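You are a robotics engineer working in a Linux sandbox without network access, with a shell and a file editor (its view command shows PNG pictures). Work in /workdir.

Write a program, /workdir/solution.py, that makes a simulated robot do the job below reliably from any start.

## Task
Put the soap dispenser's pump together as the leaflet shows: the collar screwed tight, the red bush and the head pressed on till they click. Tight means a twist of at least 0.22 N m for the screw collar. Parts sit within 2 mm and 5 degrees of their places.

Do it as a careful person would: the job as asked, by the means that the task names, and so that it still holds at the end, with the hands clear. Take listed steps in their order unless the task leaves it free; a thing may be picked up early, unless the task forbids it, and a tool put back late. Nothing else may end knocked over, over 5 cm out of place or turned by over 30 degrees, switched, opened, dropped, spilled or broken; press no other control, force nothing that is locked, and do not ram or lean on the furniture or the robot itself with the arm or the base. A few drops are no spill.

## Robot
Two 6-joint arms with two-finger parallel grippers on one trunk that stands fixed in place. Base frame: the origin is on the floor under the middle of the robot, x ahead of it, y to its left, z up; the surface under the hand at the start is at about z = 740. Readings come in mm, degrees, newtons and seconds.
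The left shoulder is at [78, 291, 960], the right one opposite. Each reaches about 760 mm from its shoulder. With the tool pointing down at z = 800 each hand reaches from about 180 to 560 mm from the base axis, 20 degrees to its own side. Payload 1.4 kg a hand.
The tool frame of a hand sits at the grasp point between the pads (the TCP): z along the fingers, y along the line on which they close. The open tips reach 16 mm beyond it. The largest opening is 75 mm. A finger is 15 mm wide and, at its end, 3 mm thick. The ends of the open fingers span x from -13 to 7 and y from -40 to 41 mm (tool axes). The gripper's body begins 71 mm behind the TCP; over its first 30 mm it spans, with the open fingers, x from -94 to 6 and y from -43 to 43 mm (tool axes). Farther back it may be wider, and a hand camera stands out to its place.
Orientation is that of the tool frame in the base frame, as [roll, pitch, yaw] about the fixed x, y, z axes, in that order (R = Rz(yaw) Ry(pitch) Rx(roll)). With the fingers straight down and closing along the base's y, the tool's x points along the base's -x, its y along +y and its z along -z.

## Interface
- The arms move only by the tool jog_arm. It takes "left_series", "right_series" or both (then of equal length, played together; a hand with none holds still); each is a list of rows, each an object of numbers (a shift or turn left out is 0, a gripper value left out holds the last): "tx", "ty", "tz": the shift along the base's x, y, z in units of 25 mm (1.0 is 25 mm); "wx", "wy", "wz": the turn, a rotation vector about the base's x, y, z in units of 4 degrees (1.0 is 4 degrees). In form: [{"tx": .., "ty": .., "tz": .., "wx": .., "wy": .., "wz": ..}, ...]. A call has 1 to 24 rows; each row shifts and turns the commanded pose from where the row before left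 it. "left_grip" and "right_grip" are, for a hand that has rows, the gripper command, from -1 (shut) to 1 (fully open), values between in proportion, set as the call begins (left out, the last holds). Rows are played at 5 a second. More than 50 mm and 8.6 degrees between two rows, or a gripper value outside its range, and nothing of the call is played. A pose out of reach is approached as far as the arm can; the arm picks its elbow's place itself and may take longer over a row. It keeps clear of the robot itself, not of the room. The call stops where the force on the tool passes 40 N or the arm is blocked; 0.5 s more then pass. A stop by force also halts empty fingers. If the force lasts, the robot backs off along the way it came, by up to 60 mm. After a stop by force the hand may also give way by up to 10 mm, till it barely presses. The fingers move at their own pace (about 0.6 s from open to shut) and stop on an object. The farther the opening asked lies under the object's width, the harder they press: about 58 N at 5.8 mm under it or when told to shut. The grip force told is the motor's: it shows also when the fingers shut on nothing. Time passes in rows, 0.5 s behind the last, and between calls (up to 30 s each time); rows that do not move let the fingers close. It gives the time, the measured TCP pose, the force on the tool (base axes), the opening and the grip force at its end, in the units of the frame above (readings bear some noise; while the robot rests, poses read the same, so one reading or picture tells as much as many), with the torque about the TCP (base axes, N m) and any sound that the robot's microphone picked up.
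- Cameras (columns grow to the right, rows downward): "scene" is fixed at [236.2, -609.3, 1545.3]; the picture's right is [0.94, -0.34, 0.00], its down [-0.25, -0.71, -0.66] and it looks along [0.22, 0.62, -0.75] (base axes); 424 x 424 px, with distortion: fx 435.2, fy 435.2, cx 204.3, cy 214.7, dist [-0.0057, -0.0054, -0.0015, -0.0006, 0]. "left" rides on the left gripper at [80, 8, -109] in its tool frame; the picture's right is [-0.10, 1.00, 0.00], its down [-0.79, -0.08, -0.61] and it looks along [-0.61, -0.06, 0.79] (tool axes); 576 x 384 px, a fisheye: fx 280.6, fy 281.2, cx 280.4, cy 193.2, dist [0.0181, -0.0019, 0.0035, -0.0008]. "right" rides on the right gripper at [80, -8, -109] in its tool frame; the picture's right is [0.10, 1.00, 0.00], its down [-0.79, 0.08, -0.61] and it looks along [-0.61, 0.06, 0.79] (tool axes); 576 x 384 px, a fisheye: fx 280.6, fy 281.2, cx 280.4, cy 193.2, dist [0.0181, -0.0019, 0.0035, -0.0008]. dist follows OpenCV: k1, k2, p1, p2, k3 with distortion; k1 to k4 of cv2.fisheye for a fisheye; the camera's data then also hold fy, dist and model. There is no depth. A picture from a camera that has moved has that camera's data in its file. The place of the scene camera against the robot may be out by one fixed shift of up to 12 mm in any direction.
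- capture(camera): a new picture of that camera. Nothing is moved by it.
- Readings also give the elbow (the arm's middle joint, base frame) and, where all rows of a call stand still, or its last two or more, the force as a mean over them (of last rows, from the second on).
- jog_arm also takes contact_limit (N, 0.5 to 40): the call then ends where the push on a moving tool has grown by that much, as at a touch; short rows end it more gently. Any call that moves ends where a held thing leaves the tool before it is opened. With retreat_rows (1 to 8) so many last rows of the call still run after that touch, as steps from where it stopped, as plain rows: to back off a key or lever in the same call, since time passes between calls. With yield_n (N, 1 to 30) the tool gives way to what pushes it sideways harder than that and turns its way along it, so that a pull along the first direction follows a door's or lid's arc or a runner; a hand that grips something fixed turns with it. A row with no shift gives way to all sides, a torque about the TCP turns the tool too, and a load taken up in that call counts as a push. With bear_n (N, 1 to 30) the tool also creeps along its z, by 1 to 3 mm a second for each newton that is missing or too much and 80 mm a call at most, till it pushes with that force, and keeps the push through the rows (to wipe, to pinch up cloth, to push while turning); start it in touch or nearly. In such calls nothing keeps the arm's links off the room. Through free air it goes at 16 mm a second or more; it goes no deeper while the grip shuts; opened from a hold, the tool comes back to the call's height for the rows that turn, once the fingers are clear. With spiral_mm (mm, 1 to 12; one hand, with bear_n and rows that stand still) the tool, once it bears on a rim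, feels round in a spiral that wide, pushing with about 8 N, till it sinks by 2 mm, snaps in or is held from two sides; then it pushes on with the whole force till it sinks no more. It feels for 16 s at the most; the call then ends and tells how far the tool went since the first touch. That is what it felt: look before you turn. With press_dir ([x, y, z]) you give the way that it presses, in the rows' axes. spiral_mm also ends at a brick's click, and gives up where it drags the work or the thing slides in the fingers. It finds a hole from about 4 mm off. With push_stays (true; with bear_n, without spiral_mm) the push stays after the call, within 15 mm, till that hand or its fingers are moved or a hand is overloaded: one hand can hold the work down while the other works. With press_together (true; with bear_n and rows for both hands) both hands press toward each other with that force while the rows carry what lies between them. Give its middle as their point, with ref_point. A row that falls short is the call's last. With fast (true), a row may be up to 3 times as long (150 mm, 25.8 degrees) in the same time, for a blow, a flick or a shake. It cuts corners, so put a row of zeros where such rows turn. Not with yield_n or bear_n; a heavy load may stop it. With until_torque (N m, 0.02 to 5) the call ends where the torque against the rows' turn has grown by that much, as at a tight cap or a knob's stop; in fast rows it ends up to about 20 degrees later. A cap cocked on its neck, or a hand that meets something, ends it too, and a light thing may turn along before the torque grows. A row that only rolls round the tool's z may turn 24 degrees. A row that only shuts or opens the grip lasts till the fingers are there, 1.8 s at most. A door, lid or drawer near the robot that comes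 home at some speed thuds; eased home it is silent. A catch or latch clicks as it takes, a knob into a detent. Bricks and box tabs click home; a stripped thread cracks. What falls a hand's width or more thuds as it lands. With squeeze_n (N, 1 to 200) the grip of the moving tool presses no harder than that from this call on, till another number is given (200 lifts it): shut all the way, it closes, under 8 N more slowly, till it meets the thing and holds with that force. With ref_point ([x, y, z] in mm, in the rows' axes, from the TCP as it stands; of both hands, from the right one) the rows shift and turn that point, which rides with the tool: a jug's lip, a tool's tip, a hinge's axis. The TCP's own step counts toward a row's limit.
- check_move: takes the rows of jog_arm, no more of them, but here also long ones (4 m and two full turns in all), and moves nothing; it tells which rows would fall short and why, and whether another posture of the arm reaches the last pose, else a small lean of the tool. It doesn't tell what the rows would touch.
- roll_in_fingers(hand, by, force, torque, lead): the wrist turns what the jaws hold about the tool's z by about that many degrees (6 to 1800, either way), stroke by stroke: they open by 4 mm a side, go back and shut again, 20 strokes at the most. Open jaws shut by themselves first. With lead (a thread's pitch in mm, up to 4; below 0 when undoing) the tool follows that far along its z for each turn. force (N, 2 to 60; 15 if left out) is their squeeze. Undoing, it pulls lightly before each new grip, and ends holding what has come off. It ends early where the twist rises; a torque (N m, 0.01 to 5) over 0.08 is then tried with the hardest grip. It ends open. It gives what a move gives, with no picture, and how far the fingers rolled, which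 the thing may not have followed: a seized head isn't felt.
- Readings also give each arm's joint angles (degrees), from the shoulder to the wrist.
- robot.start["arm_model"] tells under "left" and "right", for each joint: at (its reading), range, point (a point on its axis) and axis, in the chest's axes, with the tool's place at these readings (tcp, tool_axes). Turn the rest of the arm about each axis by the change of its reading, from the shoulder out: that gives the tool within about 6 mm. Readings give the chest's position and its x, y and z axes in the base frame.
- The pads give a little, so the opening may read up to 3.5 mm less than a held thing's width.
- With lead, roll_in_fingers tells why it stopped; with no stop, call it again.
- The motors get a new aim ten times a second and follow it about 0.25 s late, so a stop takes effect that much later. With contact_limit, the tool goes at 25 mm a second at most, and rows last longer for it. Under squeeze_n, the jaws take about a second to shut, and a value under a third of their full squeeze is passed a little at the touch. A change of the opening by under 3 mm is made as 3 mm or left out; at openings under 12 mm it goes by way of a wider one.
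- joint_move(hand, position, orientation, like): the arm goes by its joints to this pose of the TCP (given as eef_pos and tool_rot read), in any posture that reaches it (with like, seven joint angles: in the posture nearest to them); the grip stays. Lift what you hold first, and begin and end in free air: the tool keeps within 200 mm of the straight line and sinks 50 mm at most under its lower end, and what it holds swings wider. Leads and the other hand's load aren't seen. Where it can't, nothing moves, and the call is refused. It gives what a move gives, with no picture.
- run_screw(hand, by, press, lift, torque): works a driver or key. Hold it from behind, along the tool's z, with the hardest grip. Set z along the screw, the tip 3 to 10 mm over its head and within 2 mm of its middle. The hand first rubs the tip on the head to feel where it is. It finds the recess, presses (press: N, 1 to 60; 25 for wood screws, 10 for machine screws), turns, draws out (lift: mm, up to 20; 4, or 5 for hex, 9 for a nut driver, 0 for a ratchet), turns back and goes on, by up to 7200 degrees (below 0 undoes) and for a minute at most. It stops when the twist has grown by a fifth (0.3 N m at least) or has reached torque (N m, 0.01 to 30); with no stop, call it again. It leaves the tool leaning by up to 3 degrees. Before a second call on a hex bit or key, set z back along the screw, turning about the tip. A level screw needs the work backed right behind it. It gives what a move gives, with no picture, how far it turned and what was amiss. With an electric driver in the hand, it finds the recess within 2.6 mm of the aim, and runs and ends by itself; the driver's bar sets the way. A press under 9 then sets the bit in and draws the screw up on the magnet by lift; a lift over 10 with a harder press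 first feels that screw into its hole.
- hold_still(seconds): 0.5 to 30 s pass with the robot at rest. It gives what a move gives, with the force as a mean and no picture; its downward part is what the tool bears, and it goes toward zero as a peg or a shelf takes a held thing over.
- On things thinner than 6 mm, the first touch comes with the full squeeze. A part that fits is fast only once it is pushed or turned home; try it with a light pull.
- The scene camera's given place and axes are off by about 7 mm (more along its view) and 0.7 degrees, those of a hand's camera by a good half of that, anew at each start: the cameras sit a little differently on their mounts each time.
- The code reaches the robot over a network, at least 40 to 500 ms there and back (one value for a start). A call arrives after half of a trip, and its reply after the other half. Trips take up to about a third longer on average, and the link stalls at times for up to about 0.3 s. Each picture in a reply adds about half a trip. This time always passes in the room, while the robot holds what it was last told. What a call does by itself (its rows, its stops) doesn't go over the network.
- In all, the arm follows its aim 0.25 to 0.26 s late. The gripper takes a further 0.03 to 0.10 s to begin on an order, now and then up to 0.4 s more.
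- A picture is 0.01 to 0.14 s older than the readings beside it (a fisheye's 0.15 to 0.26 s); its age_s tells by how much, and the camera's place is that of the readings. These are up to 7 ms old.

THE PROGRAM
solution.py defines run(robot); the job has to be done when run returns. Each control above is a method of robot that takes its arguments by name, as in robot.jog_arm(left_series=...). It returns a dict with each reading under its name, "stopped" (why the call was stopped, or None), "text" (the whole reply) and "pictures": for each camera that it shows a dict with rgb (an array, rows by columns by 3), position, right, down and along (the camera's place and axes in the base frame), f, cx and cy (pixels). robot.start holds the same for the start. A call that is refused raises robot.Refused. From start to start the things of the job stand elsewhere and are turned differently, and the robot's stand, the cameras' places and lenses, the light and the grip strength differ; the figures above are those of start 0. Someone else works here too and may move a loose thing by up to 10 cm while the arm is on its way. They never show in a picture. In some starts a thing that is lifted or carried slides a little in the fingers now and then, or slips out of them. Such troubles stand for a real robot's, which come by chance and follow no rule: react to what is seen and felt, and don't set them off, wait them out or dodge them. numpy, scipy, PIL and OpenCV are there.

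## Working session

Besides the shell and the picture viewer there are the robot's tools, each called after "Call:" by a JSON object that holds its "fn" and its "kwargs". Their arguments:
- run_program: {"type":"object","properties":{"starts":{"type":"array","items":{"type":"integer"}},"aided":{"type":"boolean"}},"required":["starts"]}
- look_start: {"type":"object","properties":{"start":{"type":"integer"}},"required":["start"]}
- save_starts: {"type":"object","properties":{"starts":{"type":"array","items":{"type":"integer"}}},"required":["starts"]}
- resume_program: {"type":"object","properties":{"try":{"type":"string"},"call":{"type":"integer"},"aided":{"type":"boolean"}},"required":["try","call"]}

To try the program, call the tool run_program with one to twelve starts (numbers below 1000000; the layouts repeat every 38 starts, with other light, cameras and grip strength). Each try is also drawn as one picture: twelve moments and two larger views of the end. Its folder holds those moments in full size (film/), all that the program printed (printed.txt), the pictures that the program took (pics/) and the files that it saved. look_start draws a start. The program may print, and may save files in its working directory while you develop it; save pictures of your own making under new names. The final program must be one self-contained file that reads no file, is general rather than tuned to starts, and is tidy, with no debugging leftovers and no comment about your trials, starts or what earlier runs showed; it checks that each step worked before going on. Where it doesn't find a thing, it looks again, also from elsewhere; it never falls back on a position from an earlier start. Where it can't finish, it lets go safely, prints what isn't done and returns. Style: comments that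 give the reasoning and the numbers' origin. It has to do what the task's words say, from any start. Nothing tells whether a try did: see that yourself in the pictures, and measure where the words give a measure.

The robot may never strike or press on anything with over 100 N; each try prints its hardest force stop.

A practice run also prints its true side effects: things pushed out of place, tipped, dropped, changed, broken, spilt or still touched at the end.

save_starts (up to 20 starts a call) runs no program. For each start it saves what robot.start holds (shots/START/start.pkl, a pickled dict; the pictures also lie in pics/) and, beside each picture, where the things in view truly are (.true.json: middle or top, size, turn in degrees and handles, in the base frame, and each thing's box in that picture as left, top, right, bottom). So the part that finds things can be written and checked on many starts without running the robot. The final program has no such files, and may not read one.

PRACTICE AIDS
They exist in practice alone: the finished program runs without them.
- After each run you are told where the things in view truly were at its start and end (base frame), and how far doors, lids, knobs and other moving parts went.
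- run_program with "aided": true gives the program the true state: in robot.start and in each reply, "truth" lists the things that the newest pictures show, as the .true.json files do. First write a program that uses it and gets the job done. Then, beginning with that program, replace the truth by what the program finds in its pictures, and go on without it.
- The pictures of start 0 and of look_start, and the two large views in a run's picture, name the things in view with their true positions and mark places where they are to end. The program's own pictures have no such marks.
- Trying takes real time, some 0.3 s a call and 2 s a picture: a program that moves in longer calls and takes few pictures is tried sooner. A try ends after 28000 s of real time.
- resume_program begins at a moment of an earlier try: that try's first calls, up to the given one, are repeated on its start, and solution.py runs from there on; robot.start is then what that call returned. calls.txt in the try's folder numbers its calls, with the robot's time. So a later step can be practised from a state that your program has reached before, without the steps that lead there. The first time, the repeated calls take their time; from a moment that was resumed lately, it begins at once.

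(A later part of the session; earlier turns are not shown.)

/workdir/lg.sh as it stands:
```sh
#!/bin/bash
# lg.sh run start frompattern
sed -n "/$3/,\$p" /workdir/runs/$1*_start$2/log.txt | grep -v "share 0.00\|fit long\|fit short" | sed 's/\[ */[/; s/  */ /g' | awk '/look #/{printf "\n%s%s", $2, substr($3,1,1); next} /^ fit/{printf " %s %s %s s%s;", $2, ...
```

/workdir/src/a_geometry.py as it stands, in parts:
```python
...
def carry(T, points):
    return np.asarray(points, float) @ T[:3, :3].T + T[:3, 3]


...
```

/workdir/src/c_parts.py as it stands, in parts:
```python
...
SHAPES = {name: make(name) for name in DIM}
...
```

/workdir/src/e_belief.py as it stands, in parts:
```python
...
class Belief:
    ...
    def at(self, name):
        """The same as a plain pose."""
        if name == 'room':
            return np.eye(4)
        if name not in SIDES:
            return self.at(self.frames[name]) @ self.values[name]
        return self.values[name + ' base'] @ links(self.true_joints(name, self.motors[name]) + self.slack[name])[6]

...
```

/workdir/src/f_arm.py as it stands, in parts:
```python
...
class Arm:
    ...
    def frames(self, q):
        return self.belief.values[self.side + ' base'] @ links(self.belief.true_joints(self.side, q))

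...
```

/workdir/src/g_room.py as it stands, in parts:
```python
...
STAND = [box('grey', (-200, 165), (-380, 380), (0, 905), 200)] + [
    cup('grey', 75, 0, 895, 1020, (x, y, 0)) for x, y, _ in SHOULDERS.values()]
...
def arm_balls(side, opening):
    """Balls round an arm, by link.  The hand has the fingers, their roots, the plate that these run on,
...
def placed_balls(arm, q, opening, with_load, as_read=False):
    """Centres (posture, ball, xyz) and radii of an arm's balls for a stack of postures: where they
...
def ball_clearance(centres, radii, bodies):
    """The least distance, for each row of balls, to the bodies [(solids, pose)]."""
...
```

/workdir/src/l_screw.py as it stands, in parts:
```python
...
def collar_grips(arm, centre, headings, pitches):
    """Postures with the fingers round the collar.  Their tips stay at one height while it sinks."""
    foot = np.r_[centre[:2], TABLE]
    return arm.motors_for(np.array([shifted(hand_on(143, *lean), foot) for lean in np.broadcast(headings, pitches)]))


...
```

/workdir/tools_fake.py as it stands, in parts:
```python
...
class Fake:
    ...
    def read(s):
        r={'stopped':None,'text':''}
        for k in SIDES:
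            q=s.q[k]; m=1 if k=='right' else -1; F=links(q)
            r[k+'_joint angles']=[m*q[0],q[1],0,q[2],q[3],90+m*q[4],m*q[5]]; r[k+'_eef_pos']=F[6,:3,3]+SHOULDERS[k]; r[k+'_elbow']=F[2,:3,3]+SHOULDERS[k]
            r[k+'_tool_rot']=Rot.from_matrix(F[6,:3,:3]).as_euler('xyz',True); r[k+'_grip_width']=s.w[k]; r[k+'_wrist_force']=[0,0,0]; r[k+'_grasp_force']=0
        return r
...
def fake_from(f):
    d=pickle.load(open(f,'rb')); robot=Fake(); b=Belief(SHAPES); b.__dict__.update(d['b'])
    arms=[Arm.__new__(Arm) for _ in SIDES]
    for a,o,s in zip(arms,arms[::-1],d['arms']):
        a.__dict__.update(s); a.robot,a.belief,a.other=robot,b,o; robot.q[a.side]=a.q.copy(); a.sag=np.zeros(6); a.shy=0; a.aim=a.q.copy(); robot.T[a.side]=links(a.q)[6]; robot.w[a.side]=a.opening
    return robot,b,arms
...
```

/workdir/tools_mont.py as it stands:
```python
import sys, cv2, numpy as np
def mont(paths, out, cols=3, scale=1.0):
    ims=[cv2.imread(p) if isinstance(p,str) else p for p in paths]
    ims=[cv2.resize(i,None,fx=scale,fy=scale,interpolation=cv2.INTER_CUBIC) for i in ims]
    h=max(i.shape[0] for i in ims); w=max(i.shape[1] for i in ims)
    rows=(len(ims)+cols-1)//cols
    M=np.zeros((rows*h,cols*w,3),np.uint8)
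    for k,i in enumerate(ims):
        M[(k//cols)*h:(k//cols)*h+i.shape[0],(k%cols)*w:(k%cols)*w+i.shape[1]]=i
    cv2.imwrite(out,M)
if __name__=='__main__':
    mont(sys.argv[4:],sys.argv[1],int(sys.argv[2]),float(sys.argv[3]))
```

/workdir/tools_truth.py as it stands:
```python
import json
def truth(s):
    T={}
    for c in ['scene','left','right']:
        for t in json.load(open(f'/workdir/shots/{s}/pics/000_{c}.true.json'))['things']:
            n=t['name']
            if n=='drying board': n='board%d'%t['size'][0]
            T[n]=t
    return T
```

```bash
cd /workdir && python3 - <<'E'
from tools_mont import mont
import glob
fs=[]
for s,a,b in ((8,160,164),(1,171,175)):
    p=sorted(glob.glob('runs/046_start%d/pics/*.png'%s))
    p=[x for x in p if not x.split('/')[-1].startswith('000')]
    fs+=p[a:b]
print(fs)
mont(fs,'tmp/m.png',4,.8)
E
cat tools_fake.py | head -80; cat tmp/s2.py
```

```text
['runs/046_start8/pics/461_right.png', 'runs/046_start8/pics/464_left.png', 'runs/046_start8/pics/466_left.png', 'runs/046_start8/pics/483_right.png', 'runs/046_start1/pics/502_right.png', 'runs/046_start1/pics/504_right.png', 'runs/046_start1/pics/512_left.png', 'runs/046_start1/pics/530_left.png']
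"kinematic stand-in, exec after load()"
from tools_truth import truth
from scipy.spatial.transform import Rotation as Rot
import time
class Fake:
    Refused=ZeroDivisionError
    def __init__(s):
        s.q={k:HOME[k].copy() for k in SIDES}; s.T={k:links(s.q[k])[6] for k in SIDES}; s.w={k:75. for k in SIDES}; s.start=s.read(); s.calls=0; s.rows=0; s.stop=0
    def read(s):
        r={'stopped':None,'text':''}
        for k in SIDES:
            q=s.q[k]; m=1 if k=='right' else -1; F=links(q)
            r[k+'_joint angles']=[m*q[0],q[1],0,q[2],q[3],90+m*q[4],m*q[5]]; r[k+'_eef_pos']=F[6,:3,3]+SHOULDERS[k]; r[k+'_elbow']=F[2,:3,3]+SHOULDERS[k]
            r[k+'_tool_rot']=Rot.from_matrix(F[6,:3,:3]).as_euler('xyz',True); r[k+'_grip_width']=s.w[k]; r[k+'_wrist_force']=[0,0,0]; r[k+'_grasp_force']=0
        return r
    def jog_arm(s,**o):
        s.calls+=1
        for k in SIDES:
            for row in o.get(k+'_series',[]):
                s.rows+=1; T=s.T[k]; s.T[k]=pose(T[:3,3]+25*np.array([row['tx'],row['ty'],row['tz']]),turn(4*np.array([row['wx'],row['wy'],row['wz']]))@T[:3,:3])
                q=joints_for(s.T[k])
                if not np.isnan(q).any(): s.q[k]=np.clip(s.q[k],q-DEAD_BAND,q+DEAD_BAND)
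            if k+'_grip' in o: s.w[k]=max((o[k+'_grip']+1)*37.5,s.stop if o[k+'_grip']<=-.99 else 0)
        return s.read()
def fake_world(layout):
    robot=Fake(); b=Belief(SHAPES); arms=[Arm(k,robot,b) for k in SIDES]; arms[0].other,arms[1].other=arms[1],arms[0]
    for t in truth(layout).values():
        n=tname(t)
        if n in SHAPES and t['tilt']<3:
            T=pose([*t['centre'][:2],t['foot_top_z'][0]],turn(t['yaw']*EZ))
            if n=='head': T=T@pose([0,13,0],turn(-90*EZ))
            if n=='leaflet': T=T@pose([0,-96,0],turn(90*EZ))
            b.put(n,T,spread(.5,.5,.1,.1,.1,.5))
    return robot,b,arms
def fake_from(f):
    d=pickle.load(open(f,'rb')); robot=Fake(); b=Belief(SHAPES); b.__dict__.update(d['b'])
    arms=[Arm.__new__(Arm) for _ in SIDES]
    for a,o,s in zip(arms,arms[::-1],d['arms']):
        a.__dict__.update(s); a.robot,a.belief,a.other=robot,b,o; robot.q[a.side]=a.q.copy(); a.sag=np.zeros(6); a.shy=0; a.aim=a.q.copy(); robot.T[a.side]=links(a.q)[6]; robot.w[a.side]=a.opening
    return robot,b,arms
log=print
"kinematic dry run of the insertions at the station"
exec(open('/workdir/tmp/cache.py').read())
from tools_truth import truth
Arm.photo=lambda s:None
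def look(arm,names,*a,**k): return {n:True for n in names}
_route=route; NR=[0]
def route(*a):
    r=_route(*a); NR[0]+=r is None; return r
def peer(arms,name):
    belief=arms[0].belief; mouth, top = on_axis(belief, 'barrel', MOUTH), on_axis(belief, 'barrel', 95)
    for arm in arms:
        own = bearing(arm, mouth); q = vantage(arm, np.array([mouth, top]), own + np.arange(-60, 61, 20), own, (150, 175, 200), (90,))
        if q is not None: make_way(arm, q[None]); travel(arm, q, opening=OPEN); return True
    raise Trouble('no peer')
_fingers=Arm.fingers
for s in [int(a) for a in sys.argv[1:]]:
    robot,b,arms=fake_world(s); t0=time.time(); print(s,end=' '); NR[0]=0
    for t in truth(s).values():
        n=tname(t)
        if n not in b.values and n in SHAPES: b.put(n,pose([*t['centre'][:2],740]),spread(1,1,1,1,1,1))
    log=lambda *a:0
    spot=choose_station(arms); print(spot,end=' ')
    if spot is not None: b.put('bottle',pose([*spot,740]),0)
    for n in [n for n in SEATS if n in b.values]:
        try:
            v=close_looks(arms,n,35); robot.stop=HOLDS[n][1]; arm=pick(arms,n); insert(arm); release(arm,'bottle',np.zeros((6,6)),60 if n in('bush','collar') else 30)
            stand_on_axis(b,n,SEATS[n].rest,.5)
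            if n in('tube','ball','spring'): peer([arm,arm.other],n)
            print('%s%d'%(arm.side[0],len(v)),end=' ')
        except Trouble as e:
            print(n,'<%s>'%e,end=' '); [attempt(back_off,a) for a in arms]; b.put(n,pose(SEATS[n].rest*EZ),0,'bottle')
            for a in arms: a.load=None
    print('noroute',NR[0],'calls',robot.calls,'%.0fs'%(time.time()-t0),flush=True)
```

View /workdir/tmp/m.png

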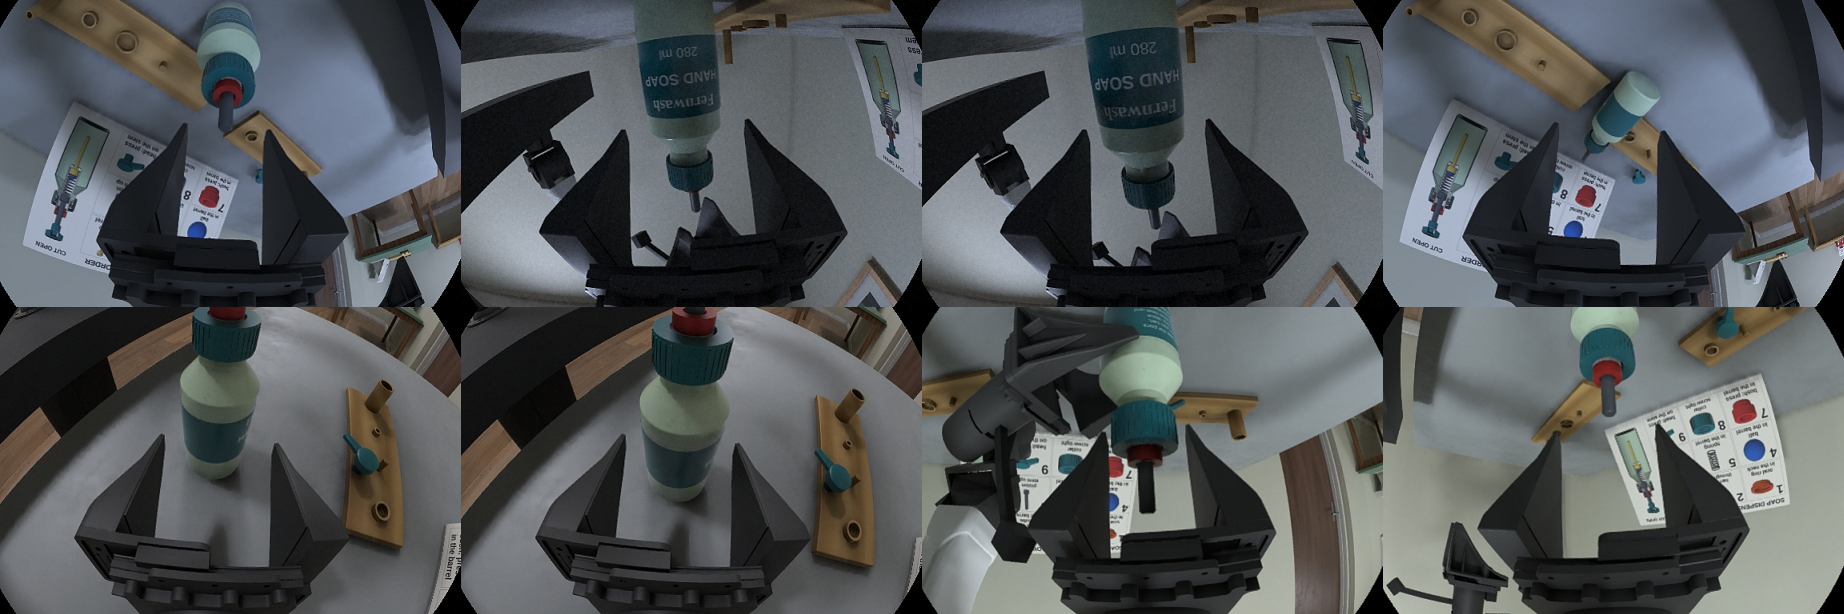

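```bash
cd /workdir && cat tmp/cache.py | head -20; cat > tmp/t1.py <<'E'
exec(open('/workdir/tmp/cache.py').read())
def parts(arm,q,op):
    c,r=placed_balls(arm,q[None],op,False); sets=arm_balls(arm.side,op); names=[]
    for k,v in sets.items():
        for bl in v: names.append((k,tuple(np.round(bl,0))))
    return c[0],r,names
def closest(a,qa,oa,b_,qb,ob):
    c,r,n=parts(a,qa,oa); C,R,N=parts(b_,qb,ob); g=cdist(c,C)-r[:,None]-R; i,j=np.unravel_index(g.argmin(),g.shape)
    return '%.1f'%g.min(),n[i][0],[int(x) for x in n[i][1]],N[j][0],[int(x) for x in N[j][1]]
robot,b,arms=fake_from('runs/046_start8/ck_screw.pkl'); L,Rr=arms
want=np.array([39.65,21.63,95.38,64.57,-13.02,-111.06]); got=np.array([38.58,21.46,93.37,56.42,-10.42,-110.57]); h=np.array([-38.72,37.05,135.51,-67.19,44.39,8.88])
print('bottle',b.at('bottle')[:3,3])
for q in (want,got):
    T=Rr.frames(q)[6]; print(carry(T,[0,0,15])-b.at('bottle')[:3,3],T[:3,2],T[:3,1],closest(Rr,q,52,L,h,60))
    c,r,n=parts(Rr,q,52)
    for nm in ('bottle','collar','piston','bush'):
        print(nm,ball_clearance(c[None],r,[(SHAPES[nm],b.at(nm))]),end=' ')
    print()
robot,b,arms=fake_from('runs/046_start1/ck_screw.pkl'); L,Rr=arms
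want=np.array([-53.56,29.65,87.36,55.77,-32.67,-73.28]); got=np.array([-53.5,28.13,89.66,52.2,-32.29,-68.3]); h=np.array([20.41,59.08,89.59,52.45,-69.47,65.43])
for q in (want,got):
    T=L.frames(q)[6]; print(carry(T,[0,0,15])-b.at('bottle')[:3,3],T[:3,2],T[:3,1],closest(L,q,52,Rr,h,60))
E
export OMP_NUM_THREADS=1; python3 tmp/t1.py; tail -n +1 runs/046_start8/forces.txt | awk 'NR>=1' | grep -n "" | sed -n '1p' >/dev/null; grep -n "111.0\|110.5" runs/046_start8/forces.txt | head -5
```

```text
"caches the calibrated belief of each tape"
import sys; sys.path.insert(0,'/workdir')
import tools_dev; from tools_dev import *; tools_dev.load(globals()); exec(open('/workdir/tools_fake.py').read()); exec(open('/workdir/tools_rec.py').read())
import os
from tools_mont import mont
TAPES=[d for d in sorted(glob.glob('/workdir/runs/0[34][90]_start*')) if '030_' not in d]
def world(d):
    global log
    robot,b,arms=tape_world(d); views=[]; it=frames_of(robot,arms); rest=[]; f='/workdir/tmp/cal_%s.pkl'%d.split('/')[-1]; T={}
    for a,v,tag,t in it:
        if tag in('start','survey'):
            views.append(v); T=t
            if not os.path.exists(f): learn_mount(a,v)
        else: v.tag=tag; v.truth=t; rest.append(v)
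    if not os.path.exists(f):
        l=log; log=lambda *a:0
        find_boards(arms,views); b.put('leaflet',find_leaflet(views),spread(5,25,.1,.1,.1,2)); log=l; pickle.dump((b.values,b.cov,b.frames),open(f,'wb'))
    b.values,b.cov,b.frames=pickle.load(open(f,'rb'))
    return robot,b,arms,views,rest,T
def draw(view,name,T,size=150):
bottle [338.56 -71.69 741.  ]
[ -2.55   0.88 143.84] [-0.22  0.13 -0.97] [-0.51 -0.86  0.  ] ('9.4', 6, [-40, -34, -33, 7], 6, [-79, -10, -85, 19])
bottle [9.57] collar [5.25] piston [17.34] bush [15.42] 
[ 43.81  18.42 156.15] [-0.06  0.21 -0.98] [-0.52 -0.84 -0.15] ('-8.8', 6, [-27, -30, -13, 3], 6, [-84, 45, -63, 14])
bottle [12.94] collar [-0.54] piston [-3.23] bush [1.87] 
[  3.52   1.44 145.01] [ 0.52  0.23 -0.82] [-0.4   0.92  0.  ] ('12.5', 6, [-29, -41, -63, 14], 6, [84, -8, -113, 26])
[  4.47   0.53 146.12] [ 0.54  0.19 -0.82] [-0.33  0.94  0.  ] ('13.2', 6, [-42, -41, -63, 14], 6, [84, -8, -113, 26])
264:right 39.662 22.112 94.976 64.85 -12.714 -111.306 38.575 21.462 93.373 56.421 -10.417 -110.566 0.0 0.0 0.0 0.0 0.0 0.0 5.6 0.9 2.1 0.07 0.09 -0.26
265:right 38.575 21.462 93.373 56.421 -10.417 -110.566 38.338 21.409 93.294 55.572 -10.018 -110.484 0.0 0.0 0.0 0.0 0.0 0.0 -1.36 -1.89 -1.15 -0.05 0.04 -0.05
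269:right 38.338 21.409 93.294 55.572 -10.018 -110.484 38.999 21.452 92.992 52.991 -12.44 -110.528 0.0 0.0 0.0 0.0 0.0 0.0 -1.22 2.03 -0.92 -0.09 0.06 -0.08
365:left -17.746 27.821 109.125 40.568 0.928 -0.277 -17.594 27.466 109.247 40.826 0.57 0.111 0.0 0.0 0.0 0.0 0.0 0.0 -4.6 2.5 1.0 0.03 0.04 -0.01
```

```bash
cd /workdir && cat >> tmp/t1.py <<'E'
print()
foot=b.at('bottle')[:3,3]; print(foot)
heads=np.arange(23.39,-142,-15); G=collar_grips(L,foot,heads,35)
for hd,q in zip(heads,G):
    c,r,n=parts(L,q,45); C,R,N=parts(Rr,h,60); g=cdist(c,C)-r[:,None]-R
    la=np.array([x[0] for x in n]); lb=np.array([x[0] for x in N])
    print('%.0f'%hd,q.round(0),{(a,bb):int(g[la==a][:,lb==bb].min()) for a in (1,2,4,6) for bb in (1,2,4,6) if g[la==a][:,lb==bb].min()<40}, 'stand',ball_clearance(c[None],r,[(STAND,np.eye(4))]))
E
python3 tmp/t1.py | tail -13; ./lg.sh 046 1 "CHECKPOINT screw" 200 | tail -n +50 | grep -v "tighten" | head -30; grep -h "^screw\|leant" runs/04[26]*/log.txt
```

```text
[348.33  -5.06 741.29]
23 [-54.  30.  87.  56. -33. -73.] {(4, 2): 25, (6, 6): 15} stand [27.61]
8 [-53.  24.  97.  42. -29. -55.] {(6, 6): 19} stand [19.76]
-7 [-51.  19. 104.  32. -23. -38.] {(6, 6): 21} stand [21.29]
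-22 [-49.  16. 109.  24. -14. -22.] {(6, 6): 23} stand [32.09]
-37 [-47.  15. 111.  20.  -5.  -7.] {(6, 6): 28} stand [40.]
-52 [-44.  15. 112.  20.   5.   7.] {(6, 6): 36} stand [40.]
-67 [-42.  16. 110.  23.  15.  22.] {} stand [40.]
-82 [-40.  18. 105.  29.  24.  38.] {(6, 6): 35} stand [40.]
-97 [-38.  23.  99.  39.  31.  54.] {(6, 6): 27} stand [40.]
-112 [-37.  28.  90.  52.  35.  72.] {(6, 6): 23} stand [40.]
-127 [-37.  35.  79.  67.  37.  91.] {(6, 6): 21} stand [40.]
-142 [-37.  42.  67.  82.  35. 109.] {(6, 6): 19} stand [40.]
 stroke False (0.03, 0.03)
 ! 557 jog_arm stopped in row 13 (left hand): the torque grew by the amount asked; the commanded pose is now the measured one | stopped in row 13 (left hand): the torque grew by the amount asked; the 
 stroke True (-0.1, 0.03)
#181l bottle 109 0.93 s0.5; collar 174 0.95 s0.9;
#182r bottle 336 0.98 s0.3; collar 187 0.80 s1.7;
 collar [True, True] [ 0.01 -0.06 129.3 ]
CHECKPOINT head call 572 real 1376 cpu 173
#183l
#184l bottle 187 1.03 s1.2;
 try head [504.79 79.66 752. ] 0.32 0.0 -> 0.0 0.91 0.53
 try head [499.71 70.33 756. ] 0.27 30.0 -> 0.0 0.91 0.53
 locate head 2 0.91
#184l head 234 0.90 s0.7;
 head belief [493.98 83.84 764.99] tilt 0.0 sd [0.85 0.72 0.45] truth [497.0, 86.0, 765.0] 0 [752.0, 777.0]
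grasp head left cost 3.4 opening 46 pitch 15
#185l head 182 0.95 s1.9; bottle 13 1.18 s0.1;
#186l head 203 0.96 s2.6;
#187l head 217 0.90 s1.8;
 at grip True [0.53 0.4 -0.76 0.22 0.5 -1.42]
 shut 30.5 26.9
#188l head 208 0.83 s1.0;
 in hand head lean 15 tips 11.2 opening 30.5 [5.44 -0.25 27.22]
#189r bottle 173 1.04 s1.0;
#190r head 101 0.79 s3.7;
#191l head 214 0.81 s1.1;
 in hand head lean 15 tips 10.5 opening 30.5 [6.09 -0.26 26.37]
#192r head 122 0.86 s4.2; head* 122 0.85 s1.9; piston 54 0.95 s1.3;
#193l head 211 0.84 s6.1; head* 216 0.83 s1.5; piston 23 0.88 s1.6;
#194r head 116 0.86 s3.5; piston 53 0.98 s0.5;
#195l head 214 0.78 s0.7; piston 17 0.37 s1.5; piston* 16 0.50 s1.0;
screw 3.414311015157282 left [   7.77 -142.23] 35
screw 4.045111761656509 right [145.91  60.91] 35
screw 3.21362868194316 right [143.66 -11.34] 35
screw 2.9767927368038416 left [  23.39 -141.61] 35
   ! 467 jog_arm None | the left forearm leant on something, up to 8 N
   ! 468 jog_arm None | the left forearm leant on something, up to 5 N
screw 2.987622014351 left [  23.38 -141.62] 35
screw 3.135014432924166 right [156.68 -53.32] 15
screw 4.045545130649181 right [145.95  60.95] 35
screw 3.069142886153475 right [149.34 -60.66] 15
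screw 3.0700423518585196 right [149.35 -60.65] 15
```

```bash
cd /workdir && ls runs/046_start1/film; python3 - <<'E'
from tools_mont import mont
import glob
p=sorted(glob.glob('runs/046_start1/film/*'))
mont(p[-4:-1],'tmp/m.png',3,1.0)
E
```

```text
00_0s.png
01_40s.png
02_94s.png
03_148s.png
04_215s.png
05_274s.png
06_386s.png
07_477s.png
08_663s.png
09_910s.png
10_1012s.png
11_1138s.png
```

View /workdir/tmp/m.png

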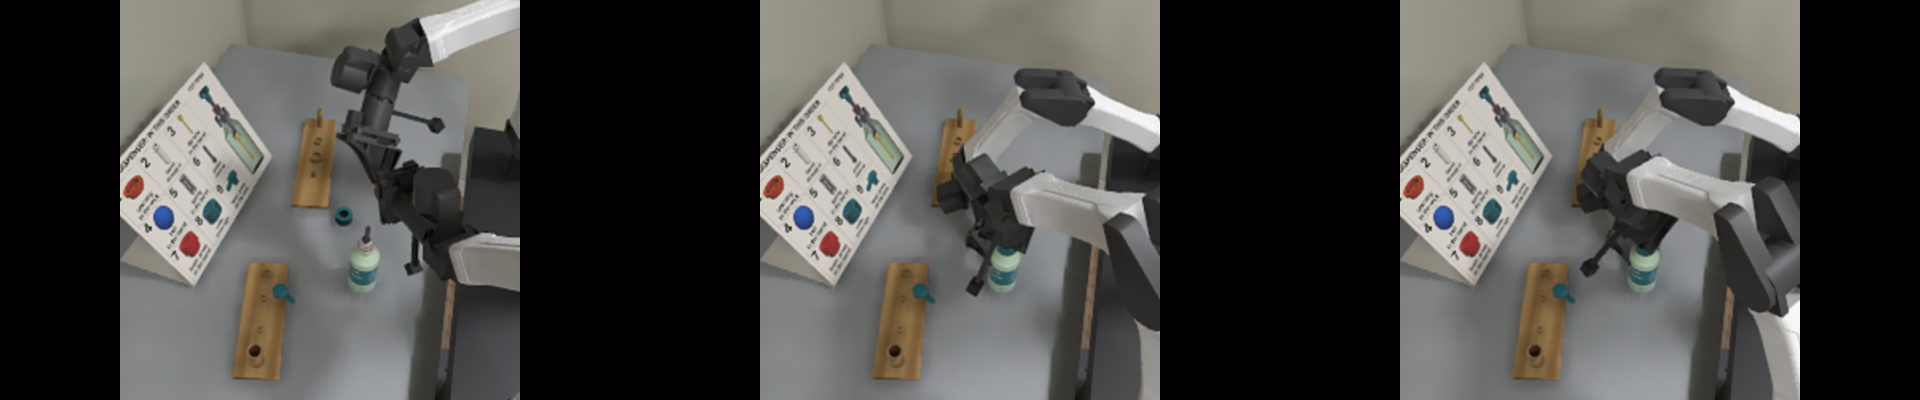

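```bash
cd /workdir && cat src/i_find.py
```

```text
# ======================================================================================
# Finding things.  Pictures from several places are laid over each other as a map seen from
# above: what really is at the map's height adds up, and the leaflet's drawings, the arms'
# shadows and the background do not.
# ======================================================================================

CELL = 3.0
MAP = np.stack(np.meshgrid(np.arange(170, 800, CELL), np.arange(-660, 660, CELL), indexing='ij'), -1)
BOARDS = ('long', 'short')
# Where the left hand takes its pictures of the table (x, y, z, heading, pitch); the right mirrors it.
SURVEY = [(300, 300, 1040, 0, 12), (250, 390, 1000, 30, 0), (400, 430, 1000, -50, 20),
          (410, 280, 1030, 0, 15), (420, 130, 1020, -25, 15), (300, 120, 1020, -15, 3)]
HOLDERS = {'tube': (128, 0, 0), 'piston': (64, 0, 0)}


def camera_of(view):
    arm = view.arm
    return arm.frames(view.q)[6] @ arm.belief.values[arm.side + ' mount']


def bodies_in(view, skip):
    """The hands and the known things, as (solids, pose) in the camera's frame."""
    belief, back = view.arm.belief, inverse(camera_of(view))
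    own, other = view.hands
    return [(own, inverse(belief.values[view.arm.side + ' mount']))] + [
        (solids, back @ T) for solids, T in [other, *standing(belief, skip)]]


def uncovered(view, bodies):
    """A mask of the pixels that show none of the bodies.  Of a board's top only the rim counts."""
    mask = np.ones(view.light.shape, np.uint8)
    for solids, T in bodies:
        for solid in solids:
            points = carry(T, solid.edges[0][::3])
            points = points[unit(points)[:, 2] > 0.2]
            pixels = view.pixel(points).astype(np.int32)
            if solid.colour == 'wood' and isinstance(solid, Block):
                mask[tuple(pixels[view.shows(pixels)].T[::-1])] = 0
            elif len(points):
                cv2.fillConvexPoly(mask, cv2.convexHull(pixels), 0)
    return cv2.erode(mask, disc(7))


def ground(belief, spots, skip=()):
    """The height of the table, or of a board, at each (x, y)."""
    points = np.insert(spots, 2, TABLE + 6, -1)
    on = [SHAPES[name][0].distance(carry(inverse(belief.at(name)), points)) < 0
          for name in BOARDS if name in belief.values and name not in skip]
    return TABLE + 12 * np.any(on, 0) + 0 * points[..., 2]


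def chart(views, colour, height, skip=()):
    """How much each cell of the map, at a height above the ground, looks like a colour."""
    cells = np.dstack([MAP, ground(views[0].arm.belief, MAP) + height])
    total, weights = 0, 1e-6
    for view in views:
        points = carry(inverse(camera_of(view)), cells)
        pixels = view.pixel(points)
        free = view.shows(pixels) * sample(uncovered(view, bodies_in(view, skip)), pixels)
        if colour == 'steel':
            like = sample(view.wires().likeness(colour), pixels)
        else:
            like = sample(view.likeness(colour), pixels)
        if colour in ('white', 'grey'):
            # These differ from the table only by being lighter or darker than what is round them.
            light = sample(np.log(view.soft.mean(2) + 10), pixels) * (1 if colour == 'white' else -1)
            like = like * ramp(cv2.morphologyEx(light, cv2.MORPH_TOPHAT, disc(13)), 0.03, 0.25)
        weight = free * (400 / norm(points)) ** 2
        total, weights = total + weight * like, weights + weight
    return (total / (weights + 0.3)).astype(np.float32)


def find_slab(picture, length, width):
    """The pose on the table in which a rectangle stands out best from a map, and its contrast."""
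    coarse = cv2.blur(picture, (2, 2))[::2, ::2]
    offsets = np.stack(np.meshgrid(*[np.arange(-41, 42) * 2 * CELL] * 2, indexing='ij'), -1)
    best = (-np.inf,)
    for yaw in range(0, 180, 3):
        R = turn(yaw * EZ)
        beyond = (np.abs(offsets @ R[:2, :2]) - (length / 2, width / 2)).max(-1)
        inside, border = beyond < 0, (beyond >= 0) & (beyond < 24)
        score = cv2.filter2D(coarse, -1, inside / inside.sum() - border / border.sum(), borderType=cv2.BORDER_REPLICATE)
        if score.max() > best[0]:
            best = score.max(), pose(np.r_[MAP[::2, ::2].reshape(-1, 2)[score.argmax()], TABLE], R)
    return best[::-1]


def rough_fit(view, name):
    """A fit of a board with a long reach: each point of its outline is drawn to the best step from
    wood to no wood within 30 pixels.  Teaches the belief, and returns (points that were
    already within 5 pixels, points in sight)."""
    belief = view.arm.belief
    belief.move(view.arm.side, view.q)
    seen, bodies = belief.where(name).seen_from(belief.camera(view.arm.side)), bodies_in(view, BOARDS)
    outline = Outline(view, SHAPES[name][:1], seen.T, bodies, 4.0, on_rim)
    if outline.count < 20:
        return 0, 0
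    pixels, normals, J = outline.project(seen.T)
    t = np.arange(-36, 37)
    line = pixels[:, None] + normals[:, None] * t[:, None]
    wood = outline.likeness(line)
    bare = (1 - wood) * view.shows(line) * sample(uncovered(view, bodies), line)
    step = (cv2.blur(wood, (7, 1))[:, 3:-9] * cv2.blur(bare, (7, 1))[:, 9:-3]) * (1 - np.abs(t[6:-6]) / 100)
    misses, found = t[6:-6][step.argmax(1)], step.max(1) > 0.35
    slack = spread(5, 5, 5, 1.5, 1.5, 1.5)
    prior, left = np.linalg.inv(belief.doubt(seen) + slack), 0 * misses
    for scale in (16, 8, 4, 4):
        weighed = J.T * found / (1 + (left / scale) ** 2) ** 2 / 6 ** 2
        left = misses - J @ np.linalg.solve(weighed @ J + prior, weighed @ misses)
    belief.learn(seen, *discounted(weighed @ J, weighed @ misses, slack))
    return np.sum(found & (np.abs(misses) < 5)), outline.count


def find_boards(arms, views):
    """Finds the two boards, and learns the arms' errors from how the pictures show them."""
    belief, now = arms[0].belief, [arm.q for arm in arms]
    wood, slabs = chart(views, 'wood', 12), []
    for _ in BOARDS:
        T, contrast = find_slab(wood, 290, 88)
        if contrast < 0.2:
            raise Trouble('the drying boards are not to be found')
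        wood *= SHAPES['long'][0].distance(carry(inverse(T), np.insert(MAP, 2, TABLE + 6, -1))) > 15
        slabs.append(T)

    # Which board is which shows in its length.  The first fits start far off, so each round
    # hands on its poses, but not its trust in them.
    blank, trials = copy.deepcopy((belief.values, belief.cov)), []
    for order in (slabs, slabs[::-1]):
        belief.values = copy.deepcopy(blank[0])
        for _ in range(4):
            belief.cov = blank[1].copy()
            for name, T in zip(BOARDS, order):
                belief.put(name, belief.values.get(name, T), spread(25, 25, 0.1, 0.1, 0.1, 3))
            share = np.divide(*np.sum([rough_fit(view, name) for view in views for name in BOARDS], 0))
        log('rough', share)
        trials.append((share, belief.values, belief.cov))
    _, belief.values, belief.cov = max(trials, key=lambda trial: trial[0])

    def support(name, T):
        belief.put(name, T, 0)
        share = refine(nearest(views, T.T[:3, 3], 5), name, T.T, spread(2, 2, 2, 0.5, 0.5, 0.5))[1]
        log('support', name, share)
        return share

    def calibrate(mm):
        slack = spread(*[mm] * 3, *[mm / 4] * 3)
        for view in views:
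            belief.move(view.arm.side, view.q)
            for name in BOARDS:
                seen, fit = fit_thing(view.arm, view, name, slack)
                if fit.count > 60 and fit.share > 0.7 and fit.surprise < 4:
                    belief.learn(seen, *discounted(fit.info, fit.pull, slack))

    # Which way round each lies shows in its pegs.
    for name in BOARDS:
        half = pose(R=turn(180 * EZ))
        if support(name, belief.own(name)) > support(name, belief.own(name) @ half):
            belief.put(name, belief.own(name) @ half, 0)
    calibrate(2)
    calibrate(0.5)
    for arm, q in zip(arms, now):
        belief.move(arm.side, q)


def nearest(views, point, count):
    """The views that show a point from the least distance."""
    rated = []
    for view in views:
        local = carry(inverse(camera_of(view)), [point])
        if view.shows(view.pixel(local), 15)[0] and not hidden(local, np.zeros(3), bodies_in(view, SHAPES))[0]:
            rated.append((norm(local[0]), view))
    return [view for _, view in sorted(rated, key=lambda pair: pair[0])[:count]]


def lowest(name, T):
    """The lowest point of a thing, in its own frame."""
    points = np.vstack([solid.edges[0] for solid in SHAPES[name]])
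    return points[np.argmin(points @ T[2, :3])]


def floors_near(belief, name, spot):
    """The heights that a thing near a spot may rest on: it may overhang a board's edge."""
    return np.unique(ground(belief, spot + square([-12, 0, 12]), [name]))


def resting(belief, name, T):
    """As a measurement (information, pull): a thing's lowest point is on the table or a board."""
    point = lowest(name, T)
    *spot, height = carry(T, point)
    H = np.r_[T[2, :3], np.radians(np.cross(point, T[2, :3]))] / 0.5
    return np.outer(H, H), H * min(floors_near(belief, name, spot) - height, key=abs) / 0.5


def refine(views, name, T, doubt):
    """Fits a resting thing's pose to several views together.  Each camera's place counts as known
    to a millimetre or so.  Returns the pose, the share of its outline that is found, and how
    closely the outline lies on edges of its colour."""
    slack, prior, guess = spread(1, 1, 1, 0.3, 0.3, 0.3), np.linalg.inv(doubt), T
    scenes = [(view, inverse(camera_of(view)), bodies_in(view, [name])) for view in views]
    for stage in range(4):
        fits = [Fit(view, SHAPES[name], back @ T, doubt + slack, bodies) for view, back, bodies in scenes]
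        terms = [discounted(fit.info, fit.pull, slack) for fit in fits if fit.share > 0.45]
        if not terms:
            return T, 0, 0
        info, pull = map(sum, zip(*terms, *[resting(views[0].arm.belief, name, T)] * (stage > 0)))
        doubt = np.linalg.inv(info + prior)
        T = nudge(T, doubt @ (pull - prior @ gap(guess, T)))
    count = sum(fit.count for fit in fits) + 10
    return T, *np.sum([(fit.share * fit.count, fit.closeness() * fit.count) for fit in fits if fit.count], 0) / count


def find_leaflet(views):
    """Its print is full of thin lines, like the spring.  The map shows them behind its lower edge."""
    T, contrast = find_slab(chart(views, 'steel', 0), 420, 60)
    T = T @ pose(R=turn((90 if T[0, 1] > 0 else -90) * EZ)) @ pose(-30 * EX)
    T, share, _ = refine(nearest(views, T[:3, 3], 6), 'leaflet', T, spread(5, 25, 0.1, 0.1, 0.1, 2))
    log('leaflet', contrast, share)
    return T


def attitudes(name):
    """The ways in which a part may lie, as one list of rotations for each tilt.  They are some 30
    degrees apart; long parts cannot lean, but need finer steps round the vertical."""
    if name in ('ring', 'bush', 'collar', 'head'):
        leans = [(tilt, max(1, round(12 * np.sin(np.radians(tilt))))) for tilt in range(0, 181, 30)]
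    else:
        leans = [(0, 1)] + [(87, 24)] * (name != 'ball') + [(180, 1)] * (name == 'barrel')
    return [[turn(360 * k / count * EZ) @ turn(tilt * EY) @ turn(spin * EZ) for k in range(count)
             for spin in range(0, 360, 360 if name != 'head' else 24 if count > 1 else 12)] for tilt, count in leans]


def middle_of(name):
    return (max(solid.high for solid in SHAPES[name] if isinstance(solid, Round)) / 2) * EZ


def spots_of(views, name, skip):
    """Where the map shows a part's colour, at the height of its middle as it stands or lies; and
    where it was before, or else its holder on the long board."""
    belief, solid, peaks = views[0].arm.belief, SHAPES[name][name == 'bottle'], []
    for height in (solid.middle[2], solid.radius)[:1 + (solid.middle[2] > 15)]:
        picture = cv2.GaussianBlur(chart(views, solid.colour, height, skip), (0, 0), 0.7 * solid.radius / CELL)
        tops = picture == cv2.dilate(picture, disc(11))
        peaks += zip(picture[tops], MAP[tops])
    spots = ([carry(belief.at(name), middle_of(name))[:2]] if name in belief.values else
             [carry(belief.at('long'), HOLDERS[name])[:2]] if name in HOLDERS else [])
    for strength, spot in sorted(peaks, key=lambda peak: -peak[0])[:4]:
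        if strength > 0.5 * max(peak[0] for peak in peaks) and all(norm(spot - other) > 12 for other in spots):
            spots.append(spot)
    return spots


def likeliest(views, name, turns, spot):
    """Of the rotations, resting on the table or a board near a spot, the pose whose outline fits
    the views best.  Each view in turn weeds out two thirds."""
    solids, middle, floors = SHAPES[name], middle_of(name), floors_near(views[0].arm.belief, name, spot)
    reach = 8 + middle[2] / 3
    shifts = np.array([(x, y, z) for x, y in square(np.linspace(-reach, reach, 13)) for z in floors - floors[-1]])
    poses = [pose(np.r_[spot, 0] - R @ middle, R) for R in turns]
    rated = [[shifted(T, (floors[-1] - carry(T, lowest(name, T))[2]) * EZ), 0 * shifts[:, 0], 10] for T in poses]
    for view in views:
        back, bodies = inverse(camera_of(view)), bodies_in(view, [name])
        for entry in rated:
            T, centre = back @ entry[0], carry(entry[0], middle)
            outline = Outline(view.wires() if name == 'spring' else view, solids, T, bodies, 4.0, on_rim)
            if outline.count > 3:
                moves = view.pixel(carry(back, centre + shifts)) - view.pixel(carry(back, centre))
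                entry[1] += outline.count * outline.match(*outline.project(T)[:2], moves, 2.0)
                entry[2] += outline.count
        rated = sorted(rated, key=lambda entry: -entry[1].max() / entry[2])[:max(4, len(rated) // 3)]
    T, score, count = rated[0]
    return score.max() / count, shifted(T, shifts[score.argmax()])


def recognise(views, name):
    """The pose in which a part fits the views best, and the share of its outline found there."""
    belief, middle, colour = views[0].arm.belief, adjoint(pose(middle_of(name))), SHAPES[name][0].colour
    # The map masks other things only where they could be taken for this one.
    skip = [other for other in SEATS if colour in HUES and SHAPES[other][0].colour != colour]
    rated, found = [], [(np.eye(4), 0, 0)]
    for spot in spots_of(views, name, [name, *skip, *BOARDS * (name != 'spring')]):
        near = nearest(views, np.r_[spot, TABLE + 25], 3)
        if near:
            rated += [(*likeliest(near, name, turns, spot), near) for turns in attitudes(name)]
    for score, T, near in rated:
        if score > 0.7 * max(entry[0] for entry in rated):
            lean = 1 if abs(T[2, 2]) > 0.99 else 12
            found.append(refine(near, name, T, middle @ spread(2.5, 2.5, 2.5, lean, lean, 12) @ middle.T))
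            log('      try', name, T[:3, 3], '%.2f' % score, angle(T[:3, 2], EZ).round(), '->', angle(found[-1][0][:3, 2], EZ).round(), '%.2f' % found[-1][1], '%.2f' % found[-1][2])
    return max(found, key=lambda entry: entry[1] + 2 * entry[2])[:2]


def lay(belief, name, T):
    """Takes in that a part rests at about this pose.  What stands nearly upright stands quite so,
    but for the tube, which hangs by its cup, and the piston: these have play in their holders."""
    flat, middle = abs(T[2, 2]) > np.cos(np.radians(6)), adjoint(pose(middle_of(name)))
    belief.put(name, T, middle @ spread(2, 2, 2, *[2 if flat else 5] * 2, 4) @ middle.T)
    if flat and name not in HOLDERS:
        level(belief, name)
    if not (flat and name == 'tube'):
        belief.learn(belief.where(name), *resting(belief, name, belief.at(name)))


def level(belief, name):
    known = belief.where(name)
    R = known.T[:3, :3]
    H = np.c_[np.zeros((2, 3)), R[:2]] / 0.1
    belief.learn(known, H.T @ H, H.T @ turn_vector(swing(R[:, 2], np.sign(R[2, 2]) * EZ))[:2] / 0.1)


def survey(arms, aside=0):
    """Pictures of the whole table, from places that are above anything on it.  `aside` turns them all."""
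    views = []
    for arm, mirror in zip(arms, (1, -1)):
        travel(arm.other, HOME[arm.other.side])
        for x, y, z, heading, pitch in SURVEY:
            T = pose(np.subtract((x, mirror * y, z), SHOULDERS[arm.side]), hand_turn(mirror * (heading + aside), pitch))
            travel(arm, joints_for(T), opening=None if arm.load else OPEN)
            views.append(arm.photo())
            if not arm.load:
                learn_mount(arm, views[-1])
            look(arm, landmarks(arm.belief), views[-1])
    return views


def search(views):
    """Looks for all parts that are missing.  The spring comes last, as any edge resembles it."""
    belief = views[0].arm.belief
    for name in ('bottle', 'barrel', 'collar', 'head', 'ring', 'bush', 'ball', 'tube', 'piston', 'spring'):
        if name not in belief.values:
            T, share = recognise(views, name)
            log('   search', name, '%.2f' % share, T[:3, 3], angle(T[:3, 2], EZ).round())
            if share > 0.6:
                lay(belief, name, T)


def close_looks(arms, name, aside):
    """Two near pictures of a thing, from about `aside` degrees to the left and right."""
    belief, views = arms[0].belief, []
    middle = carry(belief.at(name), middle_of(name))
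    reach = SHAPES[name][0].radius * 0.7
    points = middle + [(0, 0, 0), *np.c_[square([-reach, reach]), [0] * 4], (0, 0, SHAPES[name][0].extent / 2)]
    if name in HOLDERS and belief.at(name)[2, 2] > 0.9:
        points = points + 32 * EZ * (points[:, 2:] == middle[2])
    distances = np.array((140, 170, 200, 240)) + (80 if name == 'bottle' else 0)
    for arm in sorted(arms, key=lambda arm: norm(middle - SHOULDERS[arm.side])):
        own = bearing(arm, middle)
        for way in (1, -1) * (not arm.load):
            q = vantage(arm, points, own + way * np.arange(10, 111, 20), own + way * aside, distances,
                        (30, 40, 50, 65), bodies=standing(belief, [name]))
            if q is not None and len(views) < 2:
                make_way(arm, q[None])
                travel(arm, q, opening=OPEN)
                views.append(arm.photo())
                look(arm, landmarks(belief, name), views[-1])
    return views


def locate(arms, name):
    """Makes sure where a thing is on the table, and how it lies."""
    belief = arms[0].belief
    for aside, good in ((35, 0.76), (60, 0.72), (20, 0.68), (45, 0.64), (75, 0.6)):
        if name not in belief.values:
            search(survey(arms, (aside - 35) / 3))
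        if name in belief.values:
            before, views = carry(belief.at(name), middle_of(name)), close_looks(arms, name, aside)
            T, share = recognise(views, name) if views else (None, 0)
            log('   locate', name, len(views), '%.2f' % share)
            if share < 0.55:
                belief.forget(name)
                continue
            lay(belief, name, T)
            if share > good and norm(carry(T, middle_of(name)) - before) < 25:
                look(views[-1].arm, [name], views[-1])
                return
    raise Trouble('the %s is not to be found' % name)
```

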